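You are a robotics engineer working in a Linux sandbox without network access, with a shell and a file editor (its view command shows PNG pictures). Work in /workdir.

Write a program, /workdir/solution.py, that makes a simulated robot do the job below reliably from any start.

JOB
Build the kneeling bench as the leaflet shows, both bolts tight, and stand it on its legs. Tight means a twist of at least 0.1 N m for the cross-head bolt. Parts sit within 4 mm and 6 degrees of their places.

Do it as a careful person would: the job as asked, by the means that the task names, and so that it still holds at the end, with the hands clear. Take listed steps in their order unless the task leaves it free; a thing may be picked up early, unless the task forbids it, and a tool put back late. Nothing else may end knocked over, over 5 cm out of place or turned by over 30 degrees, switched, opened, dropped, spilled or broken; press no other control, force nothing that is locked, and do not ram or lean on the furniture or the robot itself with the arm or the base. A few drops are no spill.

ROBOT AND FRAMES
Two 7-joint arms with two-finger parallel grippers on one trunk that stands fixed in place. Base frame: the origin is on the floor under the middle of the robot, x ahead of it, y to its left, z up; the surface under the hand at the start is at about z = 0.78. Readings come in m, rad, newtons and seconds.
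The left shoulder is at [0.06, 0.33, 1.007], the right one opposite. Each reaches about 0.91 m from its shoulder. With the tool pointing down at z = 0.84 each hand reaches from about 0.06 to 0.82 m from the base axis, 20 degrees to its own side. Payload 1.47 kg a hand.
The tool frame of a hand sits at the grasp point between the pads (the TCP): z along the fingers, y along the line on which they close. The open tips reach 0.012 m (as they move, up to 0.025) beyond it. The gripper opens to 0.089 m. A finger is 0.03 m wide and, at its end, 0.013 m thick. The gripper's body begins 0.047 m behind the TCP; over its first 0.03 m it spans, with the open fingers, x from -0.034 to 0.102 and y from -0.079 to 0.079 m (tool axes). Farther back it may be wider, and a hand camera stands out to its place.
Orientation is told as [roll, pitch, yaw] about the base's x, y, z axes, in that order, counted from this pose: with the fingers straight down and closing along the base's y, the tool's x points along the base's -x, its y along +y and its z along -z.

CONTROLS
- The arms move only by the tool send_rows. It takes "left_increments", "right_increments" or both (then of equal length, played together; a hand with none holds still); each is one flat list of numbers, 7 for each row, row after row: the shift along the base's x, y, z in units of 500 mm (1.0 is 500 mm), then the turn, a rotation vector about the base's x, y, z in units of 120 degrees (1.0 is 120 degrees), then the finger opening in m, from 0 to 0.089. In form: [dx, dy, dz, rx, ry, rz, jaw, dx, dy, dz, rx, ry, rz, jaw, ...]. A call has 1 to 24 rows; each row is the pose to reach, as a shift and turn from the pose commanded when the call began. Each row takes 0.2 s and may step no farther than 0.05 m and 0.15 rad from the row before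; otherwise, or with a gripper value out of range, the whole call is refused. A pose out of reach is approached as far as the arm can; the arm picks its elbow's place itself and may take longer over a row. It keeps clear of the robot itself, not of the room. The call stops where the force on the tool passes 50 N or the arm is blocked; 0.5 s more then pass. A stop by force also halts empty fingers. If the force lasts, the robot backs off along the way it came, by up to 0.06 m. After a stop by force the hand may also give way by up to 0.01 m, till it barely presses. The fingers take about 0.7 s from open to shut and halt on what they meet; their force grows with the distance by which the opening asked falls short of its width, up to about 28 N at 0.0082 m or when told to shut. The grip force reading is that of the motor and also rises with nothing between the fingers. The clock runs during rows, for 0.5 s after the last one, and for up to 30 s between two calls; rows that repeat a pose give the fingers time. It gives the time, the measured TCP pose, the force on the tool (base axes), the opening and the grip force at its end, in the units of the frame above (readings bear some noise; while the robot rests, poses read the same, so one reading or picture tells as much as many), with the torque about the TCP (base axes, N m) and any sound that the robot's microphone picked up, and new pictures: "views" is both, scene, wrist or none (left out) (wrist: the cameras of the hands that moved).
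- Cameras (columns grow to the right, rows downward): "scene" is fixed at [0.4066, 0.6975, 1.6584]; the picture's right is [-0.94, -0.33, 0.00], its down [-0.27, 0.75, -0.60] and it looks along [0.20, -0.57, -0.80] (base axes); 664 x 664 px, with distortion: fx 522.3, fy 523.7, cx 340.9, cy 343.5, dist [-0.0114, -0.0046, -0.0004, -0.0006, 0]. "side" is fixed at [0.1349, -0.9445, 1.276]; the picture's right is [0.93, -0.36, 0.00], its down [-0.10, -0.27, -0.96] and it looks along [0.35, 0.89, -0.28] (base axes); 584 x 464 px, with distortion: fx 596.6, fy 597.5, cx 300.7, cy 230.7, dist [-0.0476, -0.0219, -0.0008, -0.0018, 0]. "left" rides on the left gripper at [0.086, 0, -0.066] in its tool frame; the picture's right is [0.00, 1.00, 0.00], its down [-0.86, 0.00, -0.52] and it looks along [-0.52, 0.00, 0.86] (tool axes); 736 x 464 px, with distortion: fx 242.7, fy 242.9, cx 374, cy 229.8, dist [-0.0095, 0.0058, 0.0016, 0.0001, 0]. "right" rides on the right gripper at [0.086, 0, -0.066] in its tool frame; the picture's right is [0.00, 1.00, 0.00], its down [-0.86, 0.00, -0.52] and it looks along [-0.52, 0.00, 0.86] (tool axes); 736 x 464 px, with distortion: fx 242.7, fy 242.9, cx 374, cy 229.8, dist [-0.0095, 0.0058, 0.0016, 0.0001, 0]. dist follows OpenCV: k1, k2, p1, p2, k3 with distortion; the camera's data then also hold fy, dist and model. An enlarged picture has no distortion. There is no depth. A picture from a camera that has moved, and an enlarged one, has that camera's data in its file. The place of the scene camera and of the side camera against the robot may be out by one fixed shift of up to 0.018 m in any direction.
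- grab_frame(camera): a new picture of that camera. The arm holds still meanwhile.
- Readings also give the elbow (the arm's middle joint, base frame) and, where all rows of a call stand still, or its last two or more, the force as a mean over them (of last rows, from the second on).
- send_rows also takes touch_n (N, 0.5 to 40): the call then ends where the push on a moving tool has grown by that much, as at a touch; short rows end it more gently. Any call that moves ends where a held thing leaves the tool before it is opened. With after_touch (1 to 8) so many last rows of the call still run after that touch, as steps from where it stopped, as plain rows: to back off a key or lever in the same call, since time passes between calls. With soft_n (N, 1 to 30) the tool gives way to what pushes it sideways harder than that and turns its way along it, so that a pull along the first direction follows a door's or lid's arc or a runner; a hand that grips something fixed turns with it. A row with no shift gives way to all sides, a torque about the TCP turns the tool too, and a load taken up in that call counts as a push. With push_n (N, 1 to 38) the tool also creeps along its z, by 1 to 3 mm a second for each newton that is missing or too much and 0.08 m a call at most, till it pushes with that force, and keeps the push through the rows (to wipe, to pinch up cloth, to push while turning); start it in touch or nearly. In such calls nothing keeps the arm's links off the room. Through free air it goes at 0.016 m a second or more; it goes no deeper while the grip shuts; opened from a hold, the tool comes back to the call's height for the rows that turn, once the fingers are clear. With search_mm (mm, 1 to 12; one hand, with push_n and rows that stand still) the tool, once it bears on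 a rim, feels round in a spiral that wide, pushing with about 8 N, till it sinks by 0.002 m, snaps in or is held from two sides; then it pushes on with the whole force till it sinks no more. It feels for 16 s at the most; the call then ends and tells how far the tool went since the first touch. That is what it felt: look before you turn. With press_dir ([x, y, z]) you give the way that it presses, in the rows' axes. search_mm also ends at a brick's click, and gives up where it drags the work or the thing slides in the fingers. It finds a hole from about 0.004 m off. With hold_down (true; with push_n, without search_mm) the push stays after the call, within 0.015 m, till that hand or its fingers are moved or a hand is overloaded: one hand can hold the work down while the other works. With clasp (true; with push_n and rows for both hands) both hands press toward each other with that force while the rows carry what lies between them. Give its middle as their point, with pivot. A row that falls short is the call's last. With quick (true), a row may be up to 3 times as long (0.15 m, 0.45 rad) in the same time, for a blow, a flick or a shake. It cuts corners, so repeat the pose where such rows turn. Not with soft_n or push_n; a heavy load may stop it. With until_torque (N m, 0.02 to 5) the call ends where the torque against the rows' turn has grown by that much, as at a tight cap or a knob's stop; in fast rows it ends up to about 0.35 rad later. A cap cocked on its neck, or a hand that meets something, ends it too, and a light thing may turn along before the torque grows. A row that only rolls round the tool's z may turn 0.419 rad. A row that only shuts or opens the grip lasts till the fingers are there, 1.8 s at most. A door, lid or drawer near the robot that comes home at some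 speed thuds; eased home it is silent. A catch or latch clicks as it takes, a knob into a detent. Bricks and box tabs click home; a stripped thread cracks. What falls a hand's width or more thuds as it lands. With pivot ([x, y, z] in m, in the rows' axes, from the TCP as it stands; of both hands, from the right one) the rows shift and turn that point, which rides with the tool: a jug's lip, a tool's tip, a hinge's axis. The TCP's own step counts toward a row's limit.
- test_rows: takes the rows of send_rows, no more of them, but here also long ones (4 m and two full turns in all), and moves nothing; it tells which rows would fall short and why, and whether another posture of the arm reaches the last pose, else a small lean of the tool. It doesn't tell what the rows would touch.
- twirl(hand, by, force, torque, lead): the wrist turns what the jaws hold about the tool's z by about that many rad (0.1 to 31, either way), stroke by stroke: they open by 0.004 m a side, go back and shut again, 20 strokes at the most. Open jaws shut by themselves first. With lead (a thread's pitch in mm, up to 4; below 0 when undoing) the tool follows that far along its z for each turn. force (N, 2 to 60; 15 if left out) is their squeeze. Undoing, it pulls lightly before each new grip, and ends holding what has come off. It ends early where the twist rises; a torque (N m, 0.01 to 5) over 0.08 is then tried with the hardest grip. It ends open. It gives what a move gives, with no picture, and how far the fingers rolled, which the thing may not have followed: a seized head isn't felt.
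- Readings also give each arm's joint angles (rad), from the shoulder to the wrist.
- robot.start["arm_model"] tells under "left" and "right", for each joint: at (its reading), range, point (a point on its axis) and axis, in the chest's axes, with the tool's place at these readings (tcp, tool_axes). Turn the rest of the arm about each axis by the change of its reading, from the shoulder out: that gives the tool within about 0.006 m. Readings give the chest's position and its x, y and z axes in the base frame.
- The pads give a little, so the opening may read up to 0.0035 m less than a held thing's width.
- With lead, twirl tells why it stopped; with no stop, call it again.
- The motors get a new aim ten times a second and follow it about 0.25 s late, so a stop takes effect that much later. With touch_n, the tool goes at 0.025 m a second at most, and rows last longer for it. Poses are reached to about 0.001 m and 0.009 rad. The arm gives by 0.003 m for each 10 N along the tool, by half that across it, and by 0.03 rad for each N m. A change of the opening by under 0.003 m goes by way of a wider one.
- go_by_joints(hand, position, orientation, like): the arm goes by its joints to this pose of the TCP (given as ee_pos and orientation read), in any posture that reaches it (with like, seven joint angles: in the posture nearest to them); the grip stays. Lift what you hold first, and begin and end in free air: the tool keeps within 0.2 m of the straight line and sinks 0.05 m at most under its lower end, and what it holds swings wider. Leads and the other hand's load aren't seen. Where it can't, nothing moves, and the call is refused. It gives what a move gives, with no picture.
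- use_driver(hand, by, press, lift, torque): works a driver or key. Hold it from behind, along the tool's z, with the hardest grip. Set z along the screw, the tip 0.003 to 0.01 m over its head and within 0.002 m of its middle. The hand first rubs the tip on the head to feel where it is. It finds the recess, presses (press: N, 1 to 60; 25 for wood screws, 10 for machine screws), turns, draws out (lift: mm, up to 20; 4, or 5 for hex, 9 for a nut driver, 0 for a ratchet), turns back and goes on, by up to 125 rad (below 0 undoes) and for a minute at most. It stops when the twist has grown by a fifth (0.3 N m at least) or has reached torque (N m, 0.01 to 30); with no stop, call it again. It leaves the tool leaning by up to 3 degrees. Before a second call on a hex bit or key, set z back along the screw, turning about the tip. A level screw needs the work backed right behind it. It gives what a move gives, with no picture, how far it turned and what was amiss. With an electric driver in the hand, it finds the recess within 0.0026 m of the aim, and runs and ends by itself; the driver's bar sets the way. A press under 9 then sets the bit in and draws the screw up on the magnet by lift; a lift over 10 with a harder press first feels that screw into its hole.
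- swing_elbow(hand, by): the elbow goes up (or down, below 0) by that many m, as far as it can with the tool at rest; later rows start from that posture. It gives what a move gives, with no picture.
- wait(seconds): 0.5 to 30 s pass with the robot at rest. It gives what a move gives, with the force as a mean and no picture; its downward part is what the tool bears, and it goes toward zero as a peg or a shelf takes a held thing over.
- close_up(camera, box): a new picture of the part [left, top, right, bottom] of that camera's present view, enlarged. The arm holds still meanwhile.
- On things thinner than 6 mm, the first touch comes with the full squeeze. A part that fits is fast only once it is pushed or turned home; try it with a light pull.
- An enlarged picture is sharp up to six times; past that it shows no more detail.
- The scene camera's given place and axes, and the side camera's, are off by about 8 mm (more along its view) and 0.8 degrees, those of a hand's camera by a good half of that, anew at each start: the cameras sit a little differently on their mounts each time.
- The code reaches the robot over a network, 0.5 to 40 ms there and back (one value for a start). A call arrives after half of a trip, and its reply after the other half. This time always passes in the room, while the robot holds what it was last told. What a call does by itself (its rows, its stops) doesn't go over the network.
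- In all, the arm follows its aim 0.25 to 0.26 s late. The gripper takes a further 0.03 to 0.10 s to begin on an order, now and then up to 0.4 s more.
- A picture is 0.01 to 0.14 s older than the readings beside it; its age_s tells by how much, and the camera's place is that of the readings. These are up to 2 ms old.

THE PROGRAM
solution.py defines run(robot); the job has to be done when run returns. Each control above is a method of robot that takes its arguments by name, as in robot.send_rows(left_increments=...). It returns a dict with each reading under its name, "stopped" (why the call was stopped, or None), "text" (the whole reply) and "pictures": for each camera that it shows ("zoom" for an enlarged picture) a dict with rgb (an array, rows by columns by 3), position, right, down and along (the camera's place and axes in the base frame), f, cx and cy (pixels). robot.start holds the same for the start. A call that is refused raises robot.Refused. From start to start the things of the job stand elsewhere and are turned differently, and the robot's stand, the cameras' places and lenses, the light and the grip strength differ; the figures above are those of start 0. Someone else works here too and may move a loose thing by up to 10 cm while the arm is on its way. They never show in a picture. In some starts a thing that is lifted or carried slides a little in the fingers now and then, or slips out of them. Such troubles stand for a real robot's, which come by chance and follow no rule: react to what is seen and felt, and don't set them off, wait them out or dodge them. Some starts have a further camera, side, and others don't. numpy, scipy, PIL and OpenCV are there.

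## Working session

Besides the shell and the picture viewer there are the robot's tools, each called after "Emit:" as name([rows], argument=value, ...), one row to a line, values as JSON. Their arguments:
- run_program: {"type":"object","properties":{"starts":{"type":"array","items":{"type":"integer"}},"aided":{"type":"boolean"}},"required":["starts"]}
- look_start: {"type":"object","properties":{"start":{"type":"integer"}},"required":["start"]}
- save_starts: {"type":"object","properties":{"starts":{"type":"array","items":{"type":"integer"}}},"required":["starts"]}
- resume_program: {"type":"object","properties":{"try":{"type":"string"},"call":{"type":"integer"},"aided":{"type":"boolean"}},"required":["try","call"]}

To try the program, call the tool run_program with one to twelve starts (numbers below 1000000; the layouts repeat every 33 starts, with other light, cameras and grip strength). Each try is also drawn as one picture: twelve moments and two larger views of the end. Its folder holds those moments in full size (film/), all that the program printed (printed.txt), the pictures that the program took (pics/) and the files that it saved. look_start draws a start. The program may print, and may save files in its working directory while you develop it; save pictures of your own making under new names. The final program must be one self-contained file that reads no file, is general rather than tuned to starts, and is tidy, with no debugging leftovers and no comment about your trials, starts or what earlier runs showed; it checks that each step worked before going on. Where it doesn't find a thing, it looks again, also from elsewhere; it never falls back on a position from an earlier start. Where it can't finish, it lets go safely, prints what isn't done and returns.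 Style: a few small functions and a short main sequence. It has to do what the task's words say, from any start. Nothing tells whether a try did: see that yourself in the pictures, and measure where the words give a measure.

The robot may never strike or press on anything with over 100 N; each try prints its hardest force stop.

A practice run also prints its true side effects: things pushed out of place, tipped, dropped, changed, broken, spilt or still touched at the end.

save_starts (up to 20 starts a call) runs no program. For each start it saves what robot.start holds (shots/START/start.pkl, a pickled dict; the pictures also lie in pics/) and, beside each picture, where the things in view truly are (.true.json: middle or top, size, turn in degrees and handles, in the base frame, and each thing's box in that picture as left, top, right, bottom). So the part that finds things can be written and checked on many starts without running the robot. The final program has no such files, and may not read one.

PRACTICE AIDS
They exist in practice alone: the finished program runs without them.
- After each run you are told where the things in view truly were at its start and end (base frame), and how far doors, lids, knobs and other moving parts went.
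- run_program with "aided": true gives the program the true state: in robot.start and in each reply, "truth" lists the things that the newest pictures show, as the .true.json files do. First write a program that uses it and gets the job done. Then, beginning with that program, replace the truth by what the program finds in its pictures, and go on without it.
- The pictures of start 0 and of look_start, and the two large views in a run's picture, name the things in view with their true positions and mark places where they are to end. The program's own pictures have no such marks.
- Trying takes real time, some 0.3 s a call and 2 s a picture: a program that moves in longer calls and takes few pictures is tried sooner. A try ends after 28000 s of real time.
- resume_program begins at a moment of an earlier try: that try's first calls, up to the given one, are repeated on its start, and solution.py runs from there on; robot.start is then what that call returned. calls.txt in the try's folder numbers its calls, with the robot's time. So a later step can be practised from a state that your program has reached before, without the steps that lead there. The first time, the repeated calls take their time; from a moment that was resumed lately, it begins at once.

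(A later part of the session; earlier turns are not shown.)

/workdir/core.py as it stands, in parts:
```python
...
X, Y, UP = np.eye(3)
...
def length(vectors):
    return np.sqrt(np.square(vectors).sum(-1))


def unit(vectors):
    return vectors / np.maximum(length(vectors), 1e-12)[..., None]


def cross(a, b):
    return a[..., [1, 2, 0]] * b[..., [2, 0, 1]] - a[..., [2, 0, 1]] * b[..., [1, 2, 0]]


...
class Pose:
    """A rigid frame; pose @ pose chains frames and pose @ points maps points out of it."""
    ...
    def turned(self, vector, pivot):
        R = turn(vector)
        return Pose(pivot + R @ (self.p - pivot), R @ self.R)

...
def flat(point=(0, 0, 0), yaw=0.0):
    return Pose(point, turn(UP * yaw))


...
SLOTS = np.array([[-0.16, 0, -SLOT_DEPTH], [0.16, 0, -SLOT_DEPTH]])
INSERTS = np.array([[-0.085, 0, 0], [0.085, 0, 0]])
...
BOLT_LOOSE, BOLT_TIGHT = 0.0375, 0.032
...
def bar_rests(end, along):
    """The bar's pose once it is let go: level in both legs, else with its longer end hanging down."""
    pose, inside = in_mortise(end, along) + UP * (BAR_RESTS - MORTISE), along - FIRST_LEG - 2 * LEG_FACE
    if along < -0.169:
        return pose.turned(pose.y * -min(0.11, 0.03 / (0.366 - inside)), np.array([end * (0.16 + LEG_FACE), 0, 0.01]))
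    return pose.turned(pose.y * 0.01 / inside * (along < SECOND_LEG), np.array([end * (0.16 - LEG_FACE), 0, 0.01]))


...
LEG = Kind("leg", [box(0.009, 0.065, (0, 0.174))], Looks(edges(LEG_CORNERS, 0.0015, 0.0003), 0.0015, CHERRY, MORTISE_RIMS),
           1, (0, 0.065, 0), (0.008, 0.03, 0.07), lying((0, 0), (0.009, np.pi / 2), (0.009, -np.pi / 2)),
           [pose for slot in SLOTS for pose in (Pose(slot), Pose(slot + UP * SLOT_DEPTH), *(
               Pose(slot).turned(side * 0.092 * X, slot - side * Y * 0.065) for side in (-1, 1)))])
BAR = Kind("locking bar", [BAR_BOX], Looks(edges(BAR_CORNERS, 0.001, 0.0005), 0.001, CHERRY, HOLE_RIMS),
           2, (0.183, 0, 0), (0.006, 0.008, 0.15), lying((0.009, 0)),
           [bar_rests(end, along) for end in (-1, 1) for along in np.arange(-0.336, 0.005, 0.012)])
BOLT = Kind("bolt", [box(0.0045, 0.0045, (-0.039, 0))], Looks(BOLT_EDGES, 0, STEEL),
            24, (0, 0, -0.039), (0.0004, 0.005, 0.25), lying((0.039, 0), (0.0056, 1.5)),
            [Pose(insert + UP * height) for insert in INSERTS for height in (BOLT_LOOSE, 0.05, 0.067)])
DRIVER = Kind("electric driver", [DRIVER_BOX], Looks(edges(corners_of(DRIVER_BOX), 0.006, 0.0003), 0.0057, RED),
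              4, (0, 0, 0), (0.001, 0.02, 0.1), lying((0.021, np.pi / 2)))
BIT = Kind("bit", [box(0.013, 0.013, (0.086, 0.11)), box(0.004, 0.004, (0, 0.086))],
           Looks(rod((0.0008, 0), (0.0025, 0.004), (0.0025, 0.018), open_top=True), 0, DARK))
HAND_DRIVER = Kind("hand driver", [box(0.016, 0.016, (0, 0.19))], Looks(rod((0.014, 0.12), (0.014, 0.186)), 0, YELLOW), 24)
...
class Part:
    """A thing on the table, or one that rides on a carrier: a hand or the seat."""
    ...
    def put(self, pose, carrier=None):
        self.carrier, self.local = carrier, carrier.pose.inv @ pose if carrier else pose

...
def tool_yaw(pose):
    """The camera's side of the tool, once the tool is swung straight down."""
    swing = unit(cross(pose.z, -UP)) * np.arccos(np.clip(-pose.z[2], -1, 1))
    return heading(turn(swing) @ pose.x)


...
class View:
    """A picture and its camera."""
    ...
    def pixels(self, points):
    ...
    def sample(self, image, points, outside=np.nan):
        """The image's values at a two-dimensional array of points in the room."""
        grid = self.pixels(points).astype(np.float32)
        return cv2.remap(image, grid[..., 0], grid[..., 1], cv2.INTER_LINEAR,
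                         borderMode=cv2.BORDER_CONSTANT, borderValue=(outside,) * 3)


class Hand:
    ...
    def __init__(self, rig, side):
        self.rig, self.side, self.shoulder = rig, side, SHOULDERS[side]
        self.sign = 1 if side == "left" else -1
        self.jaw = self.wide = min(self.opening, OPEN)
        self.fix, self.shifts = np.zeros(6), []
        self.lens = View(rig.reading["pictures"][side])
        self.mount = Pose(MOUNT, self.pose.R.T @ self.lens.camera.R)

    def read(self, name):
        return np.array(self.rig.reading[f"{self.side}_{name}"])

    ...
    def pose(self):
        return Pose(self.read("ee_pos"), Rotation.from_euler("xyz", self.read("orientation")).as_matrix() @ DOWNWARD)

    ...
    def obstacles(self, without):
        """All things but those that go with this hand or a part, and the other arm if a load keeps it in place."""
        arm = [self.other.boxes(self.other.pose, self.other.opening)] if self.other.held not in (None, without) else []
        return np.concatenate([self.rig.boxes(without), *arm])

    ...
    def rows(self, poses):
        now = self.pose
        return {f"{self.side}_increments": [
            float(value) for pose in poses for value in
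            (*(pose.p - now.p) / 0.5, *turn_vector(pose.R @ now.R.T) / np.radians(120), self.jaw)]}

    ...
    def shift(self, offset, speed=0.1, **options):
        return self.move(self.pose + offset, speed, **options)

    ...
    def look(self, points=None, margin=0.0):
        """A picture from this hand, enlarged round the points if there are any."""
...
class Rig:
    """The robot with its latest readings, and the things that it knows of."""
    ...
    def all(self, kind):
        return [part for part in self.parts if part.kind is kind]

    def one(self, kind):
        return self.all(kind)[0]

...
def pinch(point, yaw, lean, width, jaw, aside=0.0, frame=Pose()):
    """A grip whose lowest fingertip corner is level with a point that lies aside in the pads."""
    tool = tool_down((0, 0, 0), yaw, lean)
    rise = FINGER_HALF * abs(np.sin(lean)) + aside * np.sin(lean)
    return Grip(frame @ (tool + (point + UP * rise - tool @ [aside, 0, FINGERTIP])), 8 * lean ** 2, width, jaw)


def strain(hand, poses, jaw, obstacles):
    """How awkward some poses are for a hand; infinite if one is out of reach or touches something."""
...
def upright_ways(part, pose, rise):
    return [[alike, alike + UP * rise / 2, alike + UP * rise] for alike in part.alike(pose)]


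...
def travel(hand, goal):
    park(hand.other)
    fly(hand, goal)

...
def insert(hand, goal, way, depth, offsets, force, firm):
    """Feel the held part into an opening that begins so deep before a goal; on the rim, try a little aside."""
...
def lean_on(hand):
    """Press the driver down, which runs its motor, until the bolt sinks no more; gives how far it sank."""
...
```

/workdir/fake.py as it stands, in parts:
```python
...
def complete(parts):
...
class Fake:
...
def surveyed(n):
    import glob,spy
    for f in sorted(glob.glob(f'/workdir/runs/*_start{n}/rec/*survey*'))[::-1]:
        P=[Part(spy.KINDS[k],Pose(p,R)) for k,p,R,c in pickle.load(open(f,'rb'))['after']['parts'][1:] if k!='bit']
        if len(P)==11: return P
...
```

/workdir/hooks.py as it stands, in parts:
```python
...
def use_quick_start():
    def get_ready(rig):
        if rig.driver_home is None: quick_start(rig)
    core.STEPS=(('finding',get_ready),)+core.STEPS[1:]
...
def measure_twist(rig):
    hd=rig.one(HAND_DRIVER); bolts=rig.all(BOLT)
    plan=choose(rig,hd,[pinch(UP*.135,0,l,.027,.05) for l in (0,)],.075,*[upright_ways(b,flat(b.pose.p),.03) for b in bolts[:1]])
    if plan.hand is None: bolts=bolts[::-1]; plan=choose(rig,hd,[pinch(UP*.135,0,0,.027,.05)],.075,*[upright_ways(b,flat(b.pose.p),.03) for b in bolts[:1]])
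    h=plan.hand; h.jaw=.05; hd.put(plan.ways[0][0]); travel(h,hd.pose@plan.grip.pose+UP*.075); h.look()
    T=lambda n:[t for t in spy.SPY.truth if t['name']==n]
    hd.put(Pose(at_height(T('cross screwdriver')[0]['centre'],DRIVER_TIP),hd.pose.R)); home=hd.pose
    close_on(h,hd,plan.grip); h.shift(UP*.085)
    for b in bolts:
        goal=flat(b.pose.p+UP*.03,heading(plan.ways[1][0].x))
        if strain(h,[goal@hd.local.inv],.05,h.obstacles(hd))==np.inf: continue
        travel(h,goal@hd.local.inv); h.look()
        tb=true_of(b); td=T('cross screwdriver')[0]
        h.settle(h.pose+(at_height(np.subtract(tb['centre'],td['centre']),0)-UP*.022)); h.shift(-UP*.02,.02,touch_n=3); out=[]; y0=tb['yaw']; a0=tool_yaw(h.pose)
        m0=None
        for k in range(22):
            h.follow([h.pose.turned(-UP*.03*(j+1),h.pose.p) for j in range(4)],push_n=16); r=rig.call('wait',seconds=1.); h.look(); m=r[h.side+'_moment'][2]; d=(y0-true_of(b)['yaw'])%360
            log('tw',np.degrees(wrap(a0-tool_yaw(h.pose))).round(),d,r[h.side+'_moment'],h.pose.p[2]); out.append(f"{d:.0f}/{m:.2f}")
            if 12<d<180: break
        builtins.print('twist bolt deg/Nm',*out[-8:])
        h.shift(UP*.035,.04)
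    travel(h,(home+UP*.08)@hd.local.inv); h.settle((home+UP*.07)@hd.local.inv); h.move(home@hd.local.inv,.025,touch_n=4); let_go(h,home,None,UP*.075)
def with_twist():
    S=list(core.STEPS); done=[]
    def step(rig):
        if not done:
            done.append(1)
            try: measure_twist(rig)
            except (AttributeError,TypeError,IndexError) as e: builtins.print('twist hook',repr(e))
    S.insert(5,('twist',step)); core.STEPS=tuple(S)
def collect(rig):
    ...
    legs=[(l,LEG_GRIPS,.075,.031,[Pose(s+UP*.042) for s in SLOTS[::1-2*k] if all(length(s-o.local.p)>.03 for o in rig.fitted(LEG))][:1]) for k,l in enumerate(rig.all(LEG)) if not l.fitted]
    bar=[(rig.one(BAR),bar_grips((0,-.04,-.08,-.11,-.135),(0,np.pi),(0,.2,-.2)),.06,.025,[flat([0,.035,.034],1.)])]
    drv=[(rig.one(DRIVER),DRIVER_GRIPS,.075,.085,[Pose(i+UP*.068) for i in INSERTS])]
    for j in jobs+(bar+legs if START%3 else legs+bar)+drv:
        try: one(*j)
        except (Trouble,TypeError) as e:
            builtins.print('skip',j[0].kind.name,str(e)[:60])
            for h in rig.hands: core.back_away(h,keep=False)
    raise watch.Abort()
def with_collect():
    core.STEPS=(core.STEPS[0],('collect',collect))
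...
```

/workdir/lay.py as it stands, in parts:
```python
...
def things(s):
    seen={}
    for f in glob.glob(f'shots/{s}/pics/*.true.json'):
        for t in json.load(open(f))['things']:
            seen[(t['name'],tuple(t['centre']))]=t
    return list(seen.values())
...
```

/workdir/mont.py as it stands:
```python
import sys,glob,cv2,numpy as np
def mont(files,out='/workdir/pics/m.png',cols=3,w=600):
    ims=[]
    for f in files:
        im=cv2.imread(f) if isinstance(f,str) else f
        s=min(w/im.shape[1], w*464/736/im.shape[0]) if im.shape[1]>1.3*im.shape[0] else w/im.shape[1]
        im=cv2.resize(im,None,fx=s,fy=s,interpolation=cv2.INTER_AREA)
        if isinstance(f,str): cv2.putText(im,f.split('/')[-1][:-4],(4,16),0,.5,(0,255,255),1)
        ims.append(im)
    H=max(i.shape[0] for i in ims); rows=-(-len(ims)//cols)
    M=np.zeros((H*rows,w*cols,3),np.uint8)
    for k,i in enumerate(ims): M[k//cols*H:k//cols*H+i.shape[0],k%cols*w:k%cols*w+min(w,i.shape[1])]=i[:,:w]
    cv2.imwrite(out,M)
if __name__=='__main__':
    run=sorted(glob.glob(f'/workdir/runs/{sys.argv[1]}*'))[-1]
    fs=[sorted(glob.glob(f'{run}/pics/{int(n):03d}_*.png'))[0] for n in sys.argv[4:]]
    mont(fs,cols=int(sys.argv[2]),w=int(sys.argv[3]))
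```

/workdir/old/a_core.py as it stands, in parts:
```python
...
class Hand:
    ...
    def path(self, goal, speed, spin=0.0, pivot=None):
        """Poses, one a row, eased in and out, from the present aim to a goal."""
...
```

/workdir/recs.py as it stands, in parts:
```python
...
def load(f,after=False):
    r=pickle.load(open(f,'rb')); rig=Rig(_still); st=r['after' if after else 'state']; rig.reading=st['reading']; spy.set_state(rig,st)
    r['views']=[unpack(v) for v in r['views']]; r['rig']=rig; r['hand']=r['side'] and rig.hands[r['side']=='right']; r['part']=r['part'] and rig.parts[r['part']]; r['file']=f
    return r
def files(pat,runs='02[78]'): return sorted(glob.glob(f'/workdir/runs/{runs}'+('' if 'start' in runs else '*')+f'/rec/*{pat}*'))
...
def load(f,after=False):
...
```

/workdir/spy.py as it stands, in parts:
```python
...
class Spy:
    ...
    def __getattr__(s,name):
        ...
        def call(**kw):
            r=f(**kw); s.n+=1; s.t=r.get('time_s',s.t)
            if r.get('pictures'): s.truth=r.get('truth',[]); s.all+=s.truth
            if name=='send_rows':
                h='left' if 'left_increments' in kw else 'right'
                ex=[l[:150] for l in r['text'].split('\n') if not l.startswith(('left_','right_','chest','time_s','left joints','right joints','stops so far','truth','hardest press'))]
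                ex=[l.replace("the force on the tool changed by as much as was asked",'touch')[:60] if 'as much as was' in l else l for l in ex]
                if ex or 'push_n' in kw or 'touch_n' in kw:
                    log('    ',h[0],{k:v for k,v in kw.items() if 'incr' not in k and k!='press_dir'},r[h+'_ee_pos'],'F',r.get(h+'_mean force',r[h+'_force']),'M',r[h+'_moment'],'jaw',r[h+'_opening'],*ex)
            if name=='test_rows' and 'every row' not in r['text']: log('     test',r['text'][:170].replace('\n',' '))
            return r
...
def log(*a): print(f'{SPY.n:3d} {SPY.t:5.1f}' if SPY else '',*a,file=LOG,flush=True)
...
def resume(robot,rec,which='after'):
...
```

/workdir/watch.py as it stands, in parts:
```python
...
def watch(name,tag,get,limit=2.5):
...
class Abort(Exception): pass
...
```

View /workdir/pics/m.png

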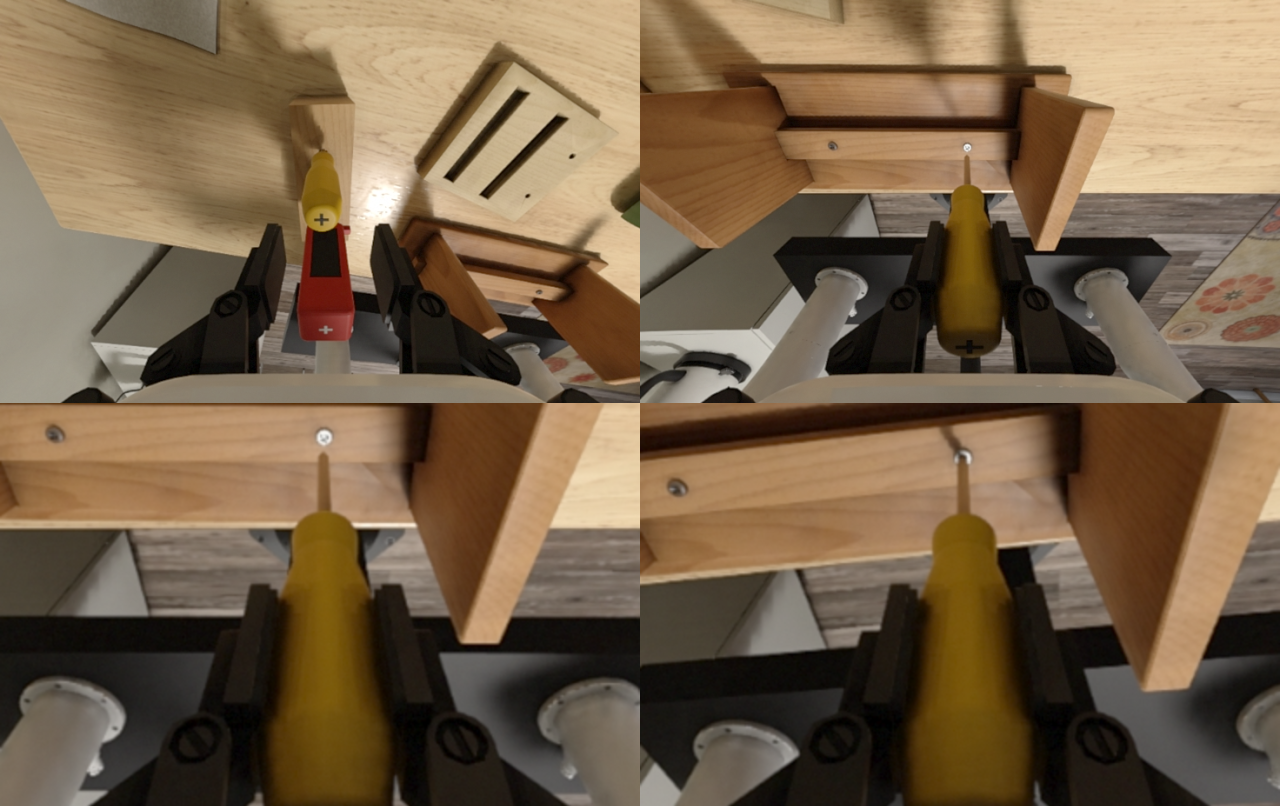

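```bash
cd /workdir; cat > t_hd.py <<'E'
from recs import *
import json
from mont import mont
d='runs/038_start73/pics/'
def view(n):
    j=json.load(open(d+n+'.json')); j['rgb']=cv2.imread(d+n+'.png')[...,::-1].copy(); return j
r=load(files('survey','037_start73')[0],True); rig=r['rig']; hd=rig.one(HAND_DRIVER); ims=[]
print(hd.pose.p)
for v in r['views']:
    c=hd.pose.p; ray=unit(c+UP*.12-v.camera.p); ang=np.degrees(np.arccos(-ray[2])); px=v.pixels(c+UP*.12)
    if ang>25 and np.all(px>0) and np.all(px<v.size):
        s=unit(cross(ray,UP)); P=c+np.arange(.21,.04,-.0003)[:,None,None]*UP+np.arange(-.03,.03,.0003)[None,:,None]*s
        im=np.uint8(255*(np.nan_to_num(v.sample(v.rgb.astype(np.float32),P))[...,::-1]/255)**.6).copy()
        for z in range(5,21): cv2.putText(im,str(z),(0,int((.21-z/100)/.0003)+4),0,.35,(255,0,0)); 
        cv2.putText(im,f'{ang:.0f} {v.f[0]:.0f}',(100,12),0,.4,(255,0,0)); ims.append(im)
st=pickle.load(open('shots/7/start.pkl','rb'))
for k in('side','scene'):
    if k in st['pictures']:
        v=View(st['pictures'][k]); ray=unit(c+UP*.12-v.camera.p); s=unit(cross(ray,UP)); P=c+np.arange(.21,.04,-.0003)[:,None,None]*UP+np.arange(-.03,.03,.0003)[None,:,None]*s
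        ims.append(np.uint8(255*(np.nan_to_num(v.sample(v.rgb.astype(np.float32),P))[...,::-1]/255)**.6).copy())
cv2.imwrite('pics/m.png',np.hstack(ims))
E
python t_hd.py; cat runs/038_start73/pics/396_left.json | head -c 600; grep -h -A12 '"cross screwdriver"' shots/7/pics/*scene*.true.json | tr -d ' \n' | cut -c1-400
```

```text
[0.63 0.49 0.79]
{"position": [0.5309, 0.0069, 1.0884], "right": [-0.0027, -1.0, -0.0057], "down": [-0.8556, -0.0007, 0.5176], "along": [-0.5176, 0.0063, -0.8556], "f": 242.7, "cx": 374.0, "cy": 229.8, "fy": 242.9, "dist": [-0.0095, 0.0058, 0.0016, 0.0001, 0], "model": "radial", "age_s": 0.041}{"time_s":0.0,"things":[{"name":"benchseat","centre":[0.449,0.094,0.79],"size":[0.42,0.16,0.02],"yaw":-91.0,"tilt":0,"foot_top_z":[0.78,0.8],"box":[398,294,484,455]},{"name":"benchleg","centre":[0.682,0.287,0.881],"size":[0.018,0.13,0.174],"yaw":-101.0,"tilt":0,"foot_top_z":[0.794,0.968],"box":[281,353,356,433]},{"name":"benchleg","centre":[0.668,0.218,0.881],"size":[0.018,0.13,0.174],"yaw":79.0,"
```

View /workdir/pics/m.png

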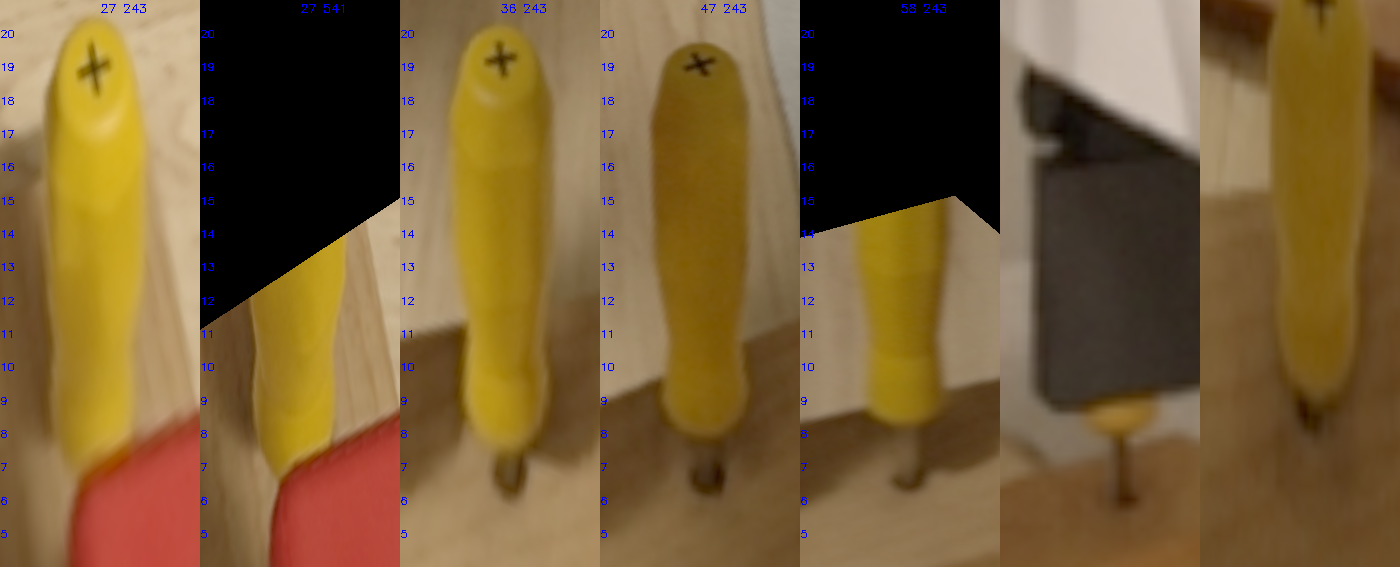

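```bash
cd /workdir; cat > t_hd2.py <<'E'
from fake import *
for n in range(20):
    f=Fake(n); rig=Rig(f); f.rig=rig
    rig.parts+=surveyed(n) or surveyed(n+33) or surveyed(n+66) or complete([p for p in map(from_truth,{(t['name'],tuple(np.round(t['centre'],2))):t for t in things(n)}.values()) if p])
    d=rig.one(DRIVER); rig.parts.append(Part(BIT,d.pose)); seat=rig.seat
    for l,s in zip(rig.all(LEG),SLOTS): l.put(seat.pose@Pose(s),seat)
    rig.one(BAR).put(seat.pose@bar_rests(1,0),seat)
    for b,i in zip(rig.all(BOLT),INSERTS): b.put(seat.pose@Pose(i+UP*BOLT_LOOSE),seat)
    hd=rig.one(HAND_DRIVER); out=[]
    for h in rig.hands:
        for lean in (0,.1,.2,.3,.4,.5):
            g=pinch(UP*.13,0,lean,.027,.05,-.028*lean); ob=h.obstacles(hd)
            if any(strain(h,[p@g.pose for p in w],.05,ob)<np.inf for w in upright_ways(hd,hd.pose,.075)):
                k=[sum(strain(h,[w[0]@g.pose],.03,ob)<np.inf for w in upright_ways(hd,flat(b.pose.p+UP*.01),0))*15 for b in rig.all(BOLT)]
                out.append(f'{h.side[0]} {lean} {k}'); break
    print(n,seat.pose.p[:2].round(2),hd.pose.p[:2].round(2),d.pose.p[:2].round(2),out)
E
OMP_NUM_THREADS=1 python t_hd2.py
```

```text
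0 [0.45 0.1 ] [0.52 0.52] [0.44 0.5 ] ['l 0 [np.int64(300), np.int64(300)]']
1 [ 0.31 -0.18] [0.43 0.17] [0.35 0.17] ['l 0 [np.int64(300), np.int64(315)]', 'r 0 [np.int64(315), np.int64(315)]']
2 [0.33 0.02] [0.44 0.39] [0.36 0.41] ['l 0 [np.int64(315), np.int64(300)]']
3 [0.39 0.02] [0.51 0.42] [0.43 0.45] ['l 0 [np.int64(300), np.int64(315)]']
4 [0.52 0.07] [0.65 0.42] [0.57 0.43] ['l 0 [np.int64(300), np.int64(300)]']
5 [0.37 0.05] [0.42 0.36] [0.34 0.35] ['l 0 [np.int64(315), np.int64(315)]']
6 [0.37 0.06] [0.44 0.42] [0.36 0.41] ['l 0 [np.int64(315), np.int64(315)]']
7 [0.45 0.09] [0.63 0.49] [0.55 0.47] ['l 0 [np.int64(300), np.int64(300)]']
8 [0.34 0.02] [0.42 0.39] [0.34 0.41] ['l 0 [np.int64(300), np.int64(300)]']
9 [0.44 0.11] [0.5  0.45] [0.44 0.4 ] ['l 0 [np.int64(300), np.int64(300)]']
10 [0.46 0.09] [0.58 0.47] [0.51 0.44] ['l 0 [np.int64(300), np.int64(300)]']
11 [0.38 0.16] [0.42 0.52] [0.34 0.51] ['l 0 [np.int64(300), np.int64(315)]']
12 [0.37 0.03] [0.45 0.41] [0.37 0.38] ['l 0 [np.int64(300), np.int64(315)]']
13 [0.42 0.16] [0.46 0.5 ] [0.39 0.45] ['l 0 [np.int64(300), np.int64(315)]']
14 [ 0.37 -0.06] [0.41 0.33] [0.33 0.36] ['l 0 [np.int64(315), np.int64(315)]', 'r 0.4 [np.int64(285), np.int64(300)]']
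15 [0.33 0.02] [0.44 0.43] [0.37 0.38] ['l 0 [np.int64(300), np.int64(315)]']
16 [0.48 0.12] [0.52 0.5 ] [0.44 0.52] ['l 0 [np.int64(300), np.int64(315)]']
17 [ 0.32 -0.18] [0.37 0.2 ] [0.29 0.18] ['l 0 [np.int64(300), np.int64(315)]', 'r 0 [np.int64(315), np.int64(315)]']
18 [ 0.4  -0.06] [0.44 0.37] [0.37 0.34] ['l 0 [np.int64(300), np.int64(315)]']
19 [ 0.46 -0.33] [ 0.8  -0.11] [ 0.75 -0.05] []
```

```bash
cd /workdir; grep -n "^26[0-9]\|^27[0-6]" runs/038_start73/log.txt | cut -c1-170; cat > solution.py <<'E'
import sys; sys.path.insert(0,'/workdir')
import spy,core
from spy import *
def run(robot):
    rig=spy.resume(robot,'038_start73/rec/045'); h=rig.hands[0]; R=rig.robot
    def tp():
        T=R.grab_frame(camera='left')['truth']; b=min([t for t in T if 'bolt' in t['name']],key=lambda t:length(np.subtract(t['centre'][:2],h.pose.p[:2])))
        return b['centre'][2],b['yaw'],[t.get('now') for t in T if 'shaft' in t['name']]
    def row(tag): print(tag,f'z {h.pose.p[2]:.4f} F',h.read('force').round(1),'M',h.read('moment'),*tp())
    row('start'); lean_on(h); row('run')
    h.shift(UP*.006,.03); h.shift(-UP*.01,.015,touch_n=2.5); row('touch')
    for k in range(12):
        rig.call('send_rows',**h.rows([h.pose.turned(-UP*.045*(j+1),h.held.pose.p) for j in range(4)]),push_n=4.5,press_dir=list(-UP),until_torque=.12); row(f'{k} {str(rig.reading["stopped"])[30:50]}')
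    for p in (8,14):
        rig.call('send_rows',**h.rows([h.pose]*3),push_n=p,press_dir=list(-UP)); row(f'{p} {str(rig.reading["stopped"])[30:70]}')
E
ls runs/038_start73/rec | sed -n 42,47p
```

```text
115:262 358.6 #40 held electric driver moved 0.0 err [-0.9 -0.4  0.4] yaw 14.9/15.0 tilt 0.1/0 q [0.53, 0.53] max 0.53 
116:265 365.7 #41 stays seat moved 0.0 err [0.  0.5 0. ] yaw 89.4/-91.0 tilt 0.0/0 q [0.65, 0.65] max 0.65 
117:267 365.7 #42 held electric driver moved 0.0 err [-1.2 -0.2 -0.4] yaw -0.1/0.0 tilt 0.3/1 q [0.53, 0.53] max 0.53 
118:273 370.5 #43 bit electric driver moved 12.5 err [-0.7  0.4  0.5] yaw -0.1/0.0 tilt 0.4/0 q [0.39] max 0.39 
119:273 370.5 #44 bolt bolt moved 0.5 err [0.1 0.5 0.4] yaw 89.6/-124.0 tilt 0.0/0 q [] max 0 fitted
120:273 370.5 #44 bolt electric driver moved 12.5 err [-0.7  0.4  0.5] yaw -0.1/0.0 tilt 0.4/0 q [] max 0 
121:274 373.7      l {'touch_n': 4} [0.4452, 0.0095, 1.0343] F [0.0, -0.5, -2.9] M [0.0, 0.0, 0.02] jaw 0.0419
122:275 375.3      l {'touch_n': 3} [0.4454, 0.0099, 1.0249] F [0.3, 0.4, -2.9] M [-0.02, 0.01, 0.01] jaw 0.0419 stopped in row 6 (left hand): touch; the commanded pose n
123:276 377.4      l {'push_n': 11} [0.4444, 0.0095, 1.0215] F [-1.42, 0.47, 5.75] M [0.09, 0.28, 0.02] jaw 0.0419
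042_held_driver.pkl
043_bit_driver.pkl
044_bolt_bolt.pkl
045_held_driver.pkl
046_bit_driver.pkl
047_bolt_bolt.pkl
```

```bash
cd /workdir; sed -i 's#rec/045#rec/044#' solution.py
```

```text
(no output)
```

Emit:
resume_program(try="038_start73", call=275, aided=true)

```text
start 73: the program ran to its end; ended at 399 s after 38 calls; force stops 0; side effects: kb tools power is still touched; picture: runs/040_start73/film.png
truly, at the start (base frame, m): bench seat middle [0.449, 0.094, 0.79], turned -91.0 degrees; bench leg middle [0.682, 0.287, 0.881], turned -101.0 degrees; bench leg middle [0.668, 0.218, 0.881], turned 79.0 degrees; locking bar middle [0.71, 0.379, 0.789], turned -2.0 degrees; cross-head bolt middle [0.592, 0.025, 0.799], turned -154.0 degrees; cross-head bolt middle [0.78, 0.09, 0.799], turned 158.0 degrees; electric cross screwdriver middle [0.546, 0.469, 0.939], turned 15.0 degrees; way bar (green end pushed in: it drives in; red: o middle [0.547, 0.464, 0.888], slid to 0.005 (shut -0.005, open 0.005); electric cross screwdriver shaft middle [0.546, 0.47, 0.835], turned to 0.0 degrees (shut 0.0, open 360.0); cross screwdriver middle [0.627, 0.491, 0.881], turned 15.0 degrees; leg holder middle [0.67, 0.228, 0.795], turned -101.0 degrees; tool block middle [0.587, 0.481, 0.815], turned 15.0 degrees; flaxseed eye pillow middle [0.676, -0.325, 0.792]
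truly, at the end (base frame, m): bench seat middle [0.446, 0.095, 0.79], turned -91.0 degrees; bench leg middle [0.449, 0.255, 0.875], turned -91.0 degrees; bench leg middle [0.445, -0.065, 0.875], turned -91.0 degrees; locking bar middle [0.448, 0.112, 0.819], turned 89.0 degrees; cross-head bolt middle [0.46, -0.012, 0.83], turned -141.0 degrees; cross-head bolt middle [0.78, 0.09, 0.799], turned 158.0 degrees; electric cross screwdriver middle [0.453, 0.013, 0.981], turned -124.0 degrees; way bar (green end pushed in: it drives in; red: o middle [0.45, 0.015, 0.93], slid to 0.005 (shut -0.005, open 0.005); electric cross screwdriver shaft middle [0.454, 0.012, 0.877], turned to -1956.5 degrees (shut 0.0, open 360.0); leg holder middle [0.67, 0.228, 0.795], turned -101.0 degrees
truly, parts that move: way bar (green end pushed in: it drives in; red: o slides from -5 (shut) to 5 (open) mm: 5 at the start, 5 to 5 on the way, 5 at the end; electric cross screwdriver shaft turns from 0 (shut) to 360 (open) degrees: 0 at the start, -1956.5 to 0.1 on the way, -1956.5 at the end
start z 1.0670 F [-0.1  0.2 -3.3] M [ 0.03 -0.01 -0.01] 0.847 -142.0 [-28.0]
run z 1.0377 F [ 0.8 -0.9  3.1] M [0.01 0.01 0.05] 0.83 -141.0 [-1400.4]
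touch z 1.0379 F [ 0.7  0.  -3.1] M [-0.04 -0.05 -0.01] 0.83 -141.0 [-1512.8]
0  z 1.0381 F [0.  0.6 2.6] M [-0.08  0.02 -0.01] 0.83 -141.0 [-1512.8]
1  z 1.0378 F [-0.8 -0.3  1.3] M [-0.04  0.1   0.01] 0.83 -141.0 [-1512.8]
2  z 1.0379 F [0.  0.2 1.6] M [-0.02  0.03  0.03] 0.83 -141.0 [-1512.8]
3  z 1.0378 F [-0.1  0.9  1.2] M [0.04 0.   0.  ] 0.83 -141.0 [-1532.2]
4  z 1.0378 F [-0.5  0.3  0.6] M [-0.1  -0.03  0.01] 0.83 -141.0 [-1532.2]
5  z 1.0378 F [-0.8  0.2  0.7] M [-0.07  0.16  0.03] 0.83 -141.0 [-1532.2]
6  z 1.0378 F [-0.9 -1.1 -0.2] M [0.   0.   0.01] 0.83 -141.0 [-1532.2]
7  z 1.0377 F [-0.7 -0.1  2.7] M [-0.04  0.2   0.01] 0.83 -141.0 [-1532.2]
8  z 1.0381 F [-0.9  0.9  0.7] M [0.01 0.15 0.02] 0.83 -141.0 [-1532.2]
9  z 1.0379 F [-0.5  0.9  2.2] M [0.22 0.13 0.01] 0.83 -141.0 [-1532.2]
10  z 1.0378 F [-0.3  0.9  2.9] M [ 0.16  0.08 -0.01] 0.83 -141.0 [-1564.7]
11  z 1.0381 F [ 0.1  0.5 -0.2] M [0.19 0.07 0.  ] 0.83 -141.0 [-1564.7]
8  z 1.0378 F [-0.2 -0.1  4.8] M [-0.01  0.06  0.02] 0.83 -141.0 [-1653.8]
14  z 1.0377 F [-1.3  1.6 18.5] M [ 0.04 -0.03  0.07] 0.83 -141.0 [-1956.5]
```

```bash
cd /workdir; cat >> hooks.py <<'E'
def with_seating():
    old=core.lean_on
    def lean(h):
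        rig=h.rig; R=rig.robot
        def tp():
            T=R.grab_frame(camera=h.side)['truth']; b=min([t for t in T if 'bolt' in t['name']],key=lambda t:length(np.subtract(t['centre'][:2],h.pose.p[:2])))
            return b['yaw'],[t.get('now') for t in T if 'shaft' in t['name']]
        def row(tag): y,s=tp(); log('EXP',tag,f'z {h.pose.p[2]:.4f} yaw {np.degrees(tool_yaw(h.pose)):.0f} F',h.read('force').round(1),'M',h.read('moment'),y,s,str(rig.reading["stopped"])[30:60]); return y
        row('start'); s=old(h); y0=row('run')
        h.shift(UP*.005,.03); h.shift(-UP*.01,.01,touch_n=2); row('touch'); m=[]
        for k in range(12):
            rig.call('send_rows',**h.rows([h.pose.turned(-UP*.045*(j+1),h.held.pose.p) for j in range(4)]),push_n=3.5,press_dir=list(-UP),until_torque=.12); y1=row(k); m.append(h.read('moment')[2])
            if rig.reading['stopped'] or m[-1]>.09: break
        for p in (14,):
            rig.call('send_rows',**h.rows([h.pose]*5),push_n=p,press_dir=list(-UP)); y2=row(p)
        builtins.print('seat',len(m),max(m),y0,y1,y2)
        h.shift(UP*.006,.03)
        return s
    core.lean_on=lean
E
python - <<'E'
s=open('/workdir/hooks.py').read()
s=s.replace("""push_n=16); r=rig.call('wait',seconds=1.); h.look(); m=r[h.side+'_moment'][2]""","""push_n=18); r=rig.reading; h.look(); m=r[h.side+'_moment'][2]""")
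s=s.replace("builtins.print('twist bolt deg/Nm',*out[-8:])","builtins.print('twist bolt deg/Nm',*out[-5:])")
s=s.replace("""    travel(h,(home+UP*.08)@hd.local.inv);""","""    raise watch.Abort()
    travel(h,(home+UP*.08)@hd.local.inv);""")
open('/workdir/hooks.py','w').write(s)
E
cat > solution.py <<'E'
import sys; sys.path.insert(0,'/workdir')
import hooks
hooks.use_quick_start(); hooks.with_seating(); hooks.with_twist()
from spy import run
E
```

```text
(no output)
```

Emit:
run_program(starts=[73,3,37], aided=true)

```text
start 73: the program ran to its end; ended at 465 s after 385 calls; force stops 0; side effects: kb tools power is still touched; picture: runs/041_start73/film.png
truly, at the start (base frame, m): bench seat middle [0.449, 0.094, 0.79], turned -91.0 degrees; bench leg middle [0.682, 0.287, 0.881], turned -101.0 degrees; bench leg middle [0.668, 0.218, 0.881], turned 79.0 degrees; locking bar middle [0.71, 0.379, 0.789], turned -2.0 degrees; cross-head bolt middle [0.592, 0.025, 0.799], turned -154.0 degrees; cross-head bolt middle [0.78, 0.09, 0.799], turned 158.0 degrees; electric cross screwdriver middle [0.546, 0.469, 0.939], turned 15.0 degrees; way bar (green end pushed in: it drives in; red: o middle [0.547, 0.464, 0.888], slid to 0.005 (shut -0.005, open 0.005); electric cross screwdriver shaft middle [0.546, 0.47, 0.835], turned to 0.0 degrees (shut 0.0, open 360.0); cross screwdriver middle [0.627, 0.491, 0.881], turned 15.0 degrees; leg holder middle [0.67, 0.228, 0.795], turned -101.0 degrees; tool block middle [0.587, 0.481, 0.815], turned 15.0 degrees; flaxseed eye pillow middle [0.676, -0.325, 0.792]
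truly, at the end (base frame, m): bench seat middle [0.446, 0.093, 0.79], turned -90.0 degrees; bench leg middle [0.447, 0.254, 0.875], turned -91.0 degrees; bench leg middle [0.444, -0.066, 0.875], turned -90.0 degrees; locking bar middle [0.445, 0.092, 0.819], turned 90.0 degrees; cross-head bolt middle [0.445, 0.008, 0.813], turned -68.0 degrees; cross-head bolt middle [0.446, 0.178, 0.812], turned 135.0 degrees; electric cross screwdriver middle [0.458, 0.17, 1.017], turned 146.0 degrees; way bar (green end pushed in: it drives in; red: o middle [0.46, 0.175, 0.967], slid to 0.005 (shut -0.005, open 0.005); electric cross screwdriver shaft middle [0.456, 0.171, 0.913], turned to -8211.7 degrees (shut 0.0, open 360.0); leg holder middle [0.67, 0.228, 0.795], turned -101.0 degrees; cross screwdriver middle [0.627, 0.49, 0.881], turned 15.0 degrees; tool block middle [0.587, 0.48, 0.815], turned 15.0 degrees
truly, parts that move: way bar (green end pushed in: it drives in; red: o slides from -5 (shut) to 5 (open) mm: 5 at the start, 5 to 5 on the way, 5 at the end; electric cross screwdriver shaft turns from 0 (shut) to 360 (open) degrees: 0 at the start, -8211.7 to 0.2 on the way, -8211.7 at the end; right prop table drawer slides from 0 (shut) to 705 (open) mm: 0 at the start, 0 to 0 on the way, 0 at the end
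seat 12 0.04 -65.0 -66.0 -66.0
seat 12 0.03 138.0 135.0 135.0
Trouble with tightening the bolts: no hand can get at the electric driver
Trouble with tightening the bolts: no hand can get at the electric driver
Trouble with tightening the bolts: no hand can get at the electric driver
Trouble with tightening the bolts: no hand can get at the electric driver
FAIL Abort() ['print_']
sim 465 real 770

start 3: the program ran to its end; ended at 571 s after 486 calls; force stops 0; side effects: kb tools pz is still touched; picture: runs/041_start3/film.png
truly, at the start (base frame, m): bench seat middle [0.392, 0.019, 0.79], turned 92.0 degrees; bench leg middle [0.587, 0.192, 0.881], turned -93.0 degrees; bench leg middle [0.584, 0.122, 0.881], turned 87.0 degrees; locking bar middle [0.615, 0.284, 0.789], turned -2.0 degrees; cross-head bolt middle [0.72, 0.086, 0.799], turned 125.0 degrees; cross-head bolt middle [0.722, 0.387, 0.799], turned 30.0 degrees; electric cross screwdriver middle [0.432, 0.449, 0.939], turned -20.0 degrees; way bar (green end pushed in: it drives in; red: o middle [0.43, 0.445, 0.888], slid to 0.005 (shut -0.005, open 0.005); cross screwdriver middle [0.51, 0.421, 0.881], turned -20.0 degrees; electric cross screwdriver shaft middle [0.432, 0.45, 0.835], turned to 0.0 degrees (shut 0.0, open 360.0); tool block middle [0.472, 0.435, 0.815], turned -20.0 degrees
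truly, at the end (base frame, m): bench seat middle [0.39, 0.027, 0.807], turned 91.0 degrees; bench leg middle [0.388, 0.193, 0.879], turned -89.0 degrees; bench leg middle [0.392, -0.126, 0.905], turned -89.0 degrees; locking bar middle [0.39, 0.029, 0.836], turned 91.0 degrees; cross-head bolt middle [0.391, -0.056, 0.837], turned 129.0 degrees; cross-head bolt middle [0.389, 0.113, 0.823], turned 10.0 degrees; cross screwdriver middle [0.391, -0.056, 0.948], turned -147.0 degrees; leg holder middle [0.584, 0.132, 0.795], turned -93.0 degrees
truly, parts that move: way bar (green end pushed in: it drives in; red: o slides from -5 (shut) to 5 (open) mm: 5 at the start, 5 to 5 on the way, 5 at the end; electric cross screwdriver shaft turns from 0 (shut) to 360 (open) degrees: 0 at the start, -8528.1 to 0 on the way, -8528.1 at the end; left prop table drawer slides from 0 (shut) to 705 (open) mm: 0 at the start, 0 to 0 on the way, 0 at the end; right prop table drawer slides from 0 (shut) to 705 (open) mm: 0 at the start, 0 to 0 on the way, 0 at the end
seat 2 0.12 151.0 151.0 151.0
seat 12 0.06 37.0 28.0 28.0
twist bolt deg/Nm 0/0.04 0/0.11 4/0.35 11/0.41 18/0.45
twist bolt deg/Nm 358/0.10 0/0.09 6/0.20 12/0.27 19/0.35
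FAIL Abort() ['step', 'measure_twist']
sim 571 real 958

start 37: the program ran to its end; ended at 475 s after 390 calls; force stops 0; side effects: kb tools power is still touched; picture: runs/041_start37/film.png
truly, at the start (base frame, m): bench seat middle [0.517, 0.071, 0.79], turned -95.0 degrees; bench leg middle [0.724, 0.189, 0.881], turned -92.0 degrees; bench leg middle [0.721, 0.119, 0.881], turned 88.0 degrees; locking bar middle [0.726, 0.331, 0.789], turned 1.0 degrees; cross-head bolt middle [0.72, 0.252, 0.799], turned -97.0 degrees; cross-head bolt middle [0.689, -0.018, 0.799], turned 158.0 degrees; electric cross screwdriver middle [0.569, 0.432, 0.939], turned -7.0 degrees; way bar (green end pushed in: it drives in; red: o middle [0.568, 0.427, 0.888], slid to 0.005 (shut -0.005, open 0.005); cross screwdriver middle [0.652, 0.423, 0.881], turned -7.0 degrees; electric cross screwdriver shaft middle [0.569, 0.433, 0.835], turned to 0.0 degrees (shut 0.0, open 360.0); tool block middle [0.611, 0.428, 0.815], turned -7.0 degrees
truly, at the end (base frame, m): bench seat middle [0.512, 0.074, 0.79], turned -94.0 degrees; bench leg middle [0.525, 0.233, 0.875], turned -94.0 degrees; bench leg middle [0.5, -0.086, 0.875], turned -95.0 degrees; locking bar middle [0.511, 0.073, 0.819], turned 85.0 degrees; cross-head bolt middle [0.519, 0.158, 0.812], turned 137.0 degrees; cross-head bolt middle [0.506, -0.011, 0.813], turned -89.0 degrees; electric cross screwdriver middle [0.527, 0.151, 1.016], turned 146.0 degrees; way bar (green end pushed in: it drives in; red: o middle [0.53, 0.155, 0.965], slid to 0.005 (shut -0.005, open 0.005); electric cross screwdriver shaft middle [0.526, 0.151, 0.912], turned to -7287.9 degrees (shut 0.0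, open 360.0); leg holder middle [0.722, 0.129, 0.795], turned -92.0 degrees; cross screwdriver middle [0.651, 0.422, 0.881], turned -7.0 degrees; tool block middle [0.611, 0.428, 0.815], turned -7.0 degrees
truly, parts that move: way bar (green end pushed in: it drives in; red: o slides from -5 (shut) to 5 (open) mm: 5 at the start, 5 to 5 on the way, 5 at the end; electric cross screwdriver shaft turns from 0 (shut) to 360 (open) degrees: 0 at the start, -7287.9 to 0 on the way, -7287.9 at the end; left prop table drawer slides from 0 (shut) to 705 (open) mm: 0 at the start, 0 to 0 on the way, 0 at the end
seat 12 0.05 -80.0 -89.0 -89.0
seat 12 0.05 142.0 137.0 137.0
Trouble with tightening the bolts: no hand can get at the electric driver
Trouble with tightening the bolts: no hand can get at the electric driver
Trouble with tightening the bolts: no hand can get at the electric driver
Trouble with tightening the bolts: no hand can get at the electric driver
FAIL Abort() ['print_']
sim 475 real 772
```

```bash
cd /workdir; grep -h EXP runs/041_start73/log.txt runs/041_start3/log.txt | cut -d' ' -f4- | cut -c1-130
```

```text
start z 1.0235 yaw -0 F [ 0.5 -0.3 -2.3] M [0.07 0.   0.  ] -127.0 [0.2] the force on the tool changed 
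run z 1.0164 yaw 0 F [-0.7 -0.4  7.9] M [ 0.07 -0.03  0.02] -65.0 [-3103.3] 
touch z 1.0171 yaw -0 F [ 0.4  0.3 -3.6] M [-0.01 -0.13  0.02] -65.0 [-3216.1] the force on the tool changed 
0 z 1.0157 yaw -11 F [ 1.4 -0.9  2.2] M [-0.1  -0.24  0.03] -65.0 [-3216.1] 
1 z 1.0164 yaw -21 F [ 1.4 -0.4  2.7] M [-0.02 -0.37  0.01] -66.0 [-3216.1] 
2 z 1.0165 yaw -31 F [ 0.5 -0.3 -0.3] M [-0.08 -0.24  0.01] -66.0 [-3216.1] 
3 z 1.0167 yaw -42 F [1.  0.6 1.7] M [-0.07 -0.17  0.  ] -66.0 [-3216.1] 
4 z 1.0167 yaw -52 F [ 0.6 -0.9  0.3] M [-0.19 -0.08  0.03] -66.0 [-3216.1] 
5 z 1.0168 yaw -62 F [ 2.2 -0.6  0.2] M [-0.24 -0.27  0.02] -66.0 [-3216.1] 
6 z 1.0164 yaw -73 F [ 0.3 -1.1 -0.6] M [-0.21 -0.08  0.01] -66.0 [-3216.1] 
7 z 1.0156 yaw -83 F [ 1.5 -0.8 -0.6] M [-0.22 -0.13 -0.03] -66.0 [-3216.1] 
8 z 1.0156 yaw -93 F [ 1.6 -2.7  0. ] M [-0.24 -0.09 -0.04] -66.0 [-3216.1] 
9 z 1.0156 yaw -103 F [ 0.  -0.6  0.7] M [-0.2  -0.04  0.04] -66.0 [-3216.1] 
10 z 1.0164 yaw -114 F [0.  0.4 3.4] M [ 0.    0.01 -0.02] -66.0 [-3216.1] 
11 z 1.0165 yaw -124 F [ 0.3 -0.3  0. ] M [-0.03 -0.02  0.02] -66.0 [-3216.1] 
14 z 1.0153 yaw -124 F [ 0.5 -0.1 14.1] M [0.56 0.34 0.05] -66.0 [-3453.2] 
start z 1.0223 yaw -90 F [-0.8 -0.3 -2.1] M [-0.05  0.1  -0.01] 169.0 [-3640.0] the force on the tool changed 
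run z 1.0132 yaw -90 F [-0.7 -0.8  8.8] M [-0.25  0.21  0.04] 138.0 [-7724.1] 
touch z 1.0135 yaw -90 F [ 0.3 -0.9 -3.1] M [-0.12 -0.1   0.02] 137.0 [-7829.1] the force on the tool changed 
0 z 1.0135 yaw -100 F [ 0.4 -1.2  2.6] M [-0.18 -0.05  0.03] 137.0 [-7829.1] 
1 z 1.0135 yaw -111 F [ 1.1 -1.3  0.5] M [-0.37 -0.12 -0.01] 137.0 [-7829.1] 
2 z 1.0131 yaw -121 F [ 0.2 -1.3  1.4] M [-0.33 -0.03  0.  ] 137.0 [-7829.1] 
3 z 1.0124 yaw -131 F [ 0.3 -1.7  0.7] M [-0.32 -0.11 -0.02] 137.0 [-7829.1] 
4 z 1.0123 yaw -142 F [ 0.  -0.9  2.6] M [-0.29  0.16  0.02] 137.0 [-7829.1] 
5 z 1.0132 yaw -152 F [-1.  -2.1  1.6] M [-0.33  0.22  0.02] 135.0 [-7829.1] 
6 z 1.0134 yaw -163 F [-1.2 -2.   0.5] M [-0.24  0.14 -0.02] 135.0 [-7829.1] 
7 z 1.0133 yaw -173 F [-0.8 -1.5 -0.6] M [-0.35  0.15  0.03] 135.0 [-7829.1] 
8 z 1.0135 yaw 177 F [-1.4 -1.1  0.3] M [-0.17  0.19  0.  ] 135.0 [-7829.1] 
9 z 1.0133 yaw 167 F [-1.4 -0.9  0.4] M [-0.15  0.32  0.02] 135.0 [-7829.1] 
10 z 1.0134 yaw 156 F [-1.4 -0.7  0.6] M [-0.14  0.34  0.01] 135.0 [-7829.1] 
11 z 1.0133 yaw 146 F [-2.   0.   0.3] M [-0.02  0.26  0.03] 135.0 [-7829.1] 
14 z 1.0128 yaw 146 F [-1.5  0.4 10.7] M [0.11 0.27 0.03] 135.0 [-8060.4] 
start z 1.0217 yaw -30 F [ 0.2  0.4 -2.3] M [ 0.02  0.02 -0.04] 147.0 [-0.2] the force on the tool changed 
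run z 1.0139 yaw -30 F [ 0.3 -1.7  8.4] M [-0.12 -0.21  0.06] 151.0 [-4013.7] 
touch z 1.0132 yaw -30 F [-0.1  0.5 -0.7] M [-0.05 -0.09  0.04] 151.0 [-4134.3] the force on the tool changed 
0 z 1.0132 yaw -40 F [ 0.6 -0.5  1.6] M [-0.08 -0.24  0.02] 151.0 [-4134.3] 
1 z 1.0132 yaw -50 F [ 1.6 -1.8 -0.7] M [-0.25 -0.29  0.12] 151.0 [-4134.3] 
14 z 1.0135 yaw -50 F [ 0.9 -1.1  4.7] M [-0.17 -0.14  0.01] 151.0 [-4386.5] 
start z 1.0191 yaw -45 F [-0.3  0.  -2.8] M [0.07 0.08 0.  ] 34.0 [-4581.4] the force on the tool changed 
run z 1.0109 yaw -45 F [ 0.7 -0.7  6.1] M [ 0.06 -0.36  0.02] 37.0 [-8045.1] 
touch z 1.0107 yaw -45 F [ 1.2 -2.2 -0.1] M [-0.36 -0.23 -0.02] 32.0 [-8152.6] the force on the tool changed 
0 z 1.0112 yaw -55 F [ 0.4 -1.3  1.6] M [-0.35 -0.11  0.03] 32.0 [-8152.6] 
1 z 1.0109 yaw -66 F [ 0.1 -3.1  0.2] M [-0.51  0.03  0.  ] 32.0 [-8152.6] 
2 z 1.0108 yaw -76 F [ 0.1 -3.  -0.6] M [-0.6   0.01  0.01] 32.0 [-8152.6] 
3 z 1.0106 yaw -87 F [-0.5 -3.2 -0.2] M [-0.45  0.23  0.03] 32.0 [-8152.6] 
4 z 1.0100 yaw -97 F [-2.2 -2.5  0. ] M [-0.45  0.27 -0.01] 32.0 [-8152.6] 
5 z 1.0097 yaw -107 F [-2.7 -1.6  1.5] M [-0.28  0.47  0.04] 32.0 [-8152.6] 
6 z 1.0108 yaw -118 F [-2.1 -1.4  0.3] M [-0.29  0.31  0.02] 28.0 [-8152.6] 
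7 z 1.0109 yaw -127 F [-1.7 -2.   0.7] M [-0.26  0.52 -0.01] 28.0 [-8152.6] 
8 z 1.0111 yaw -138 F [-3.3 -1.3  1.2] M [-0.17  0.5   0.01] 28.0 [-8152.6] 
9 z 1.0112 yaw -148 F [-2.7 -1.3  0.5] M [-0.21  0.55 -0.01] 28.0 [-8152.6] 
10 z 1.0112 yaw -158 F [-3.1  0.8 -0.4] M [-0.07  0.56  0.02] 28.0 [-8152.6] 
11 z 1.0113 yaw -169 F [-2.5  0.   1.1] M [-0.04  0.63  0.06] 28.0 [-8152.6] 
14 z 1.0090 yaw -168 F [-2.8  1.1  8.2] M [0.24 0.53 0.16] 28.0 [-8370.7] 
```

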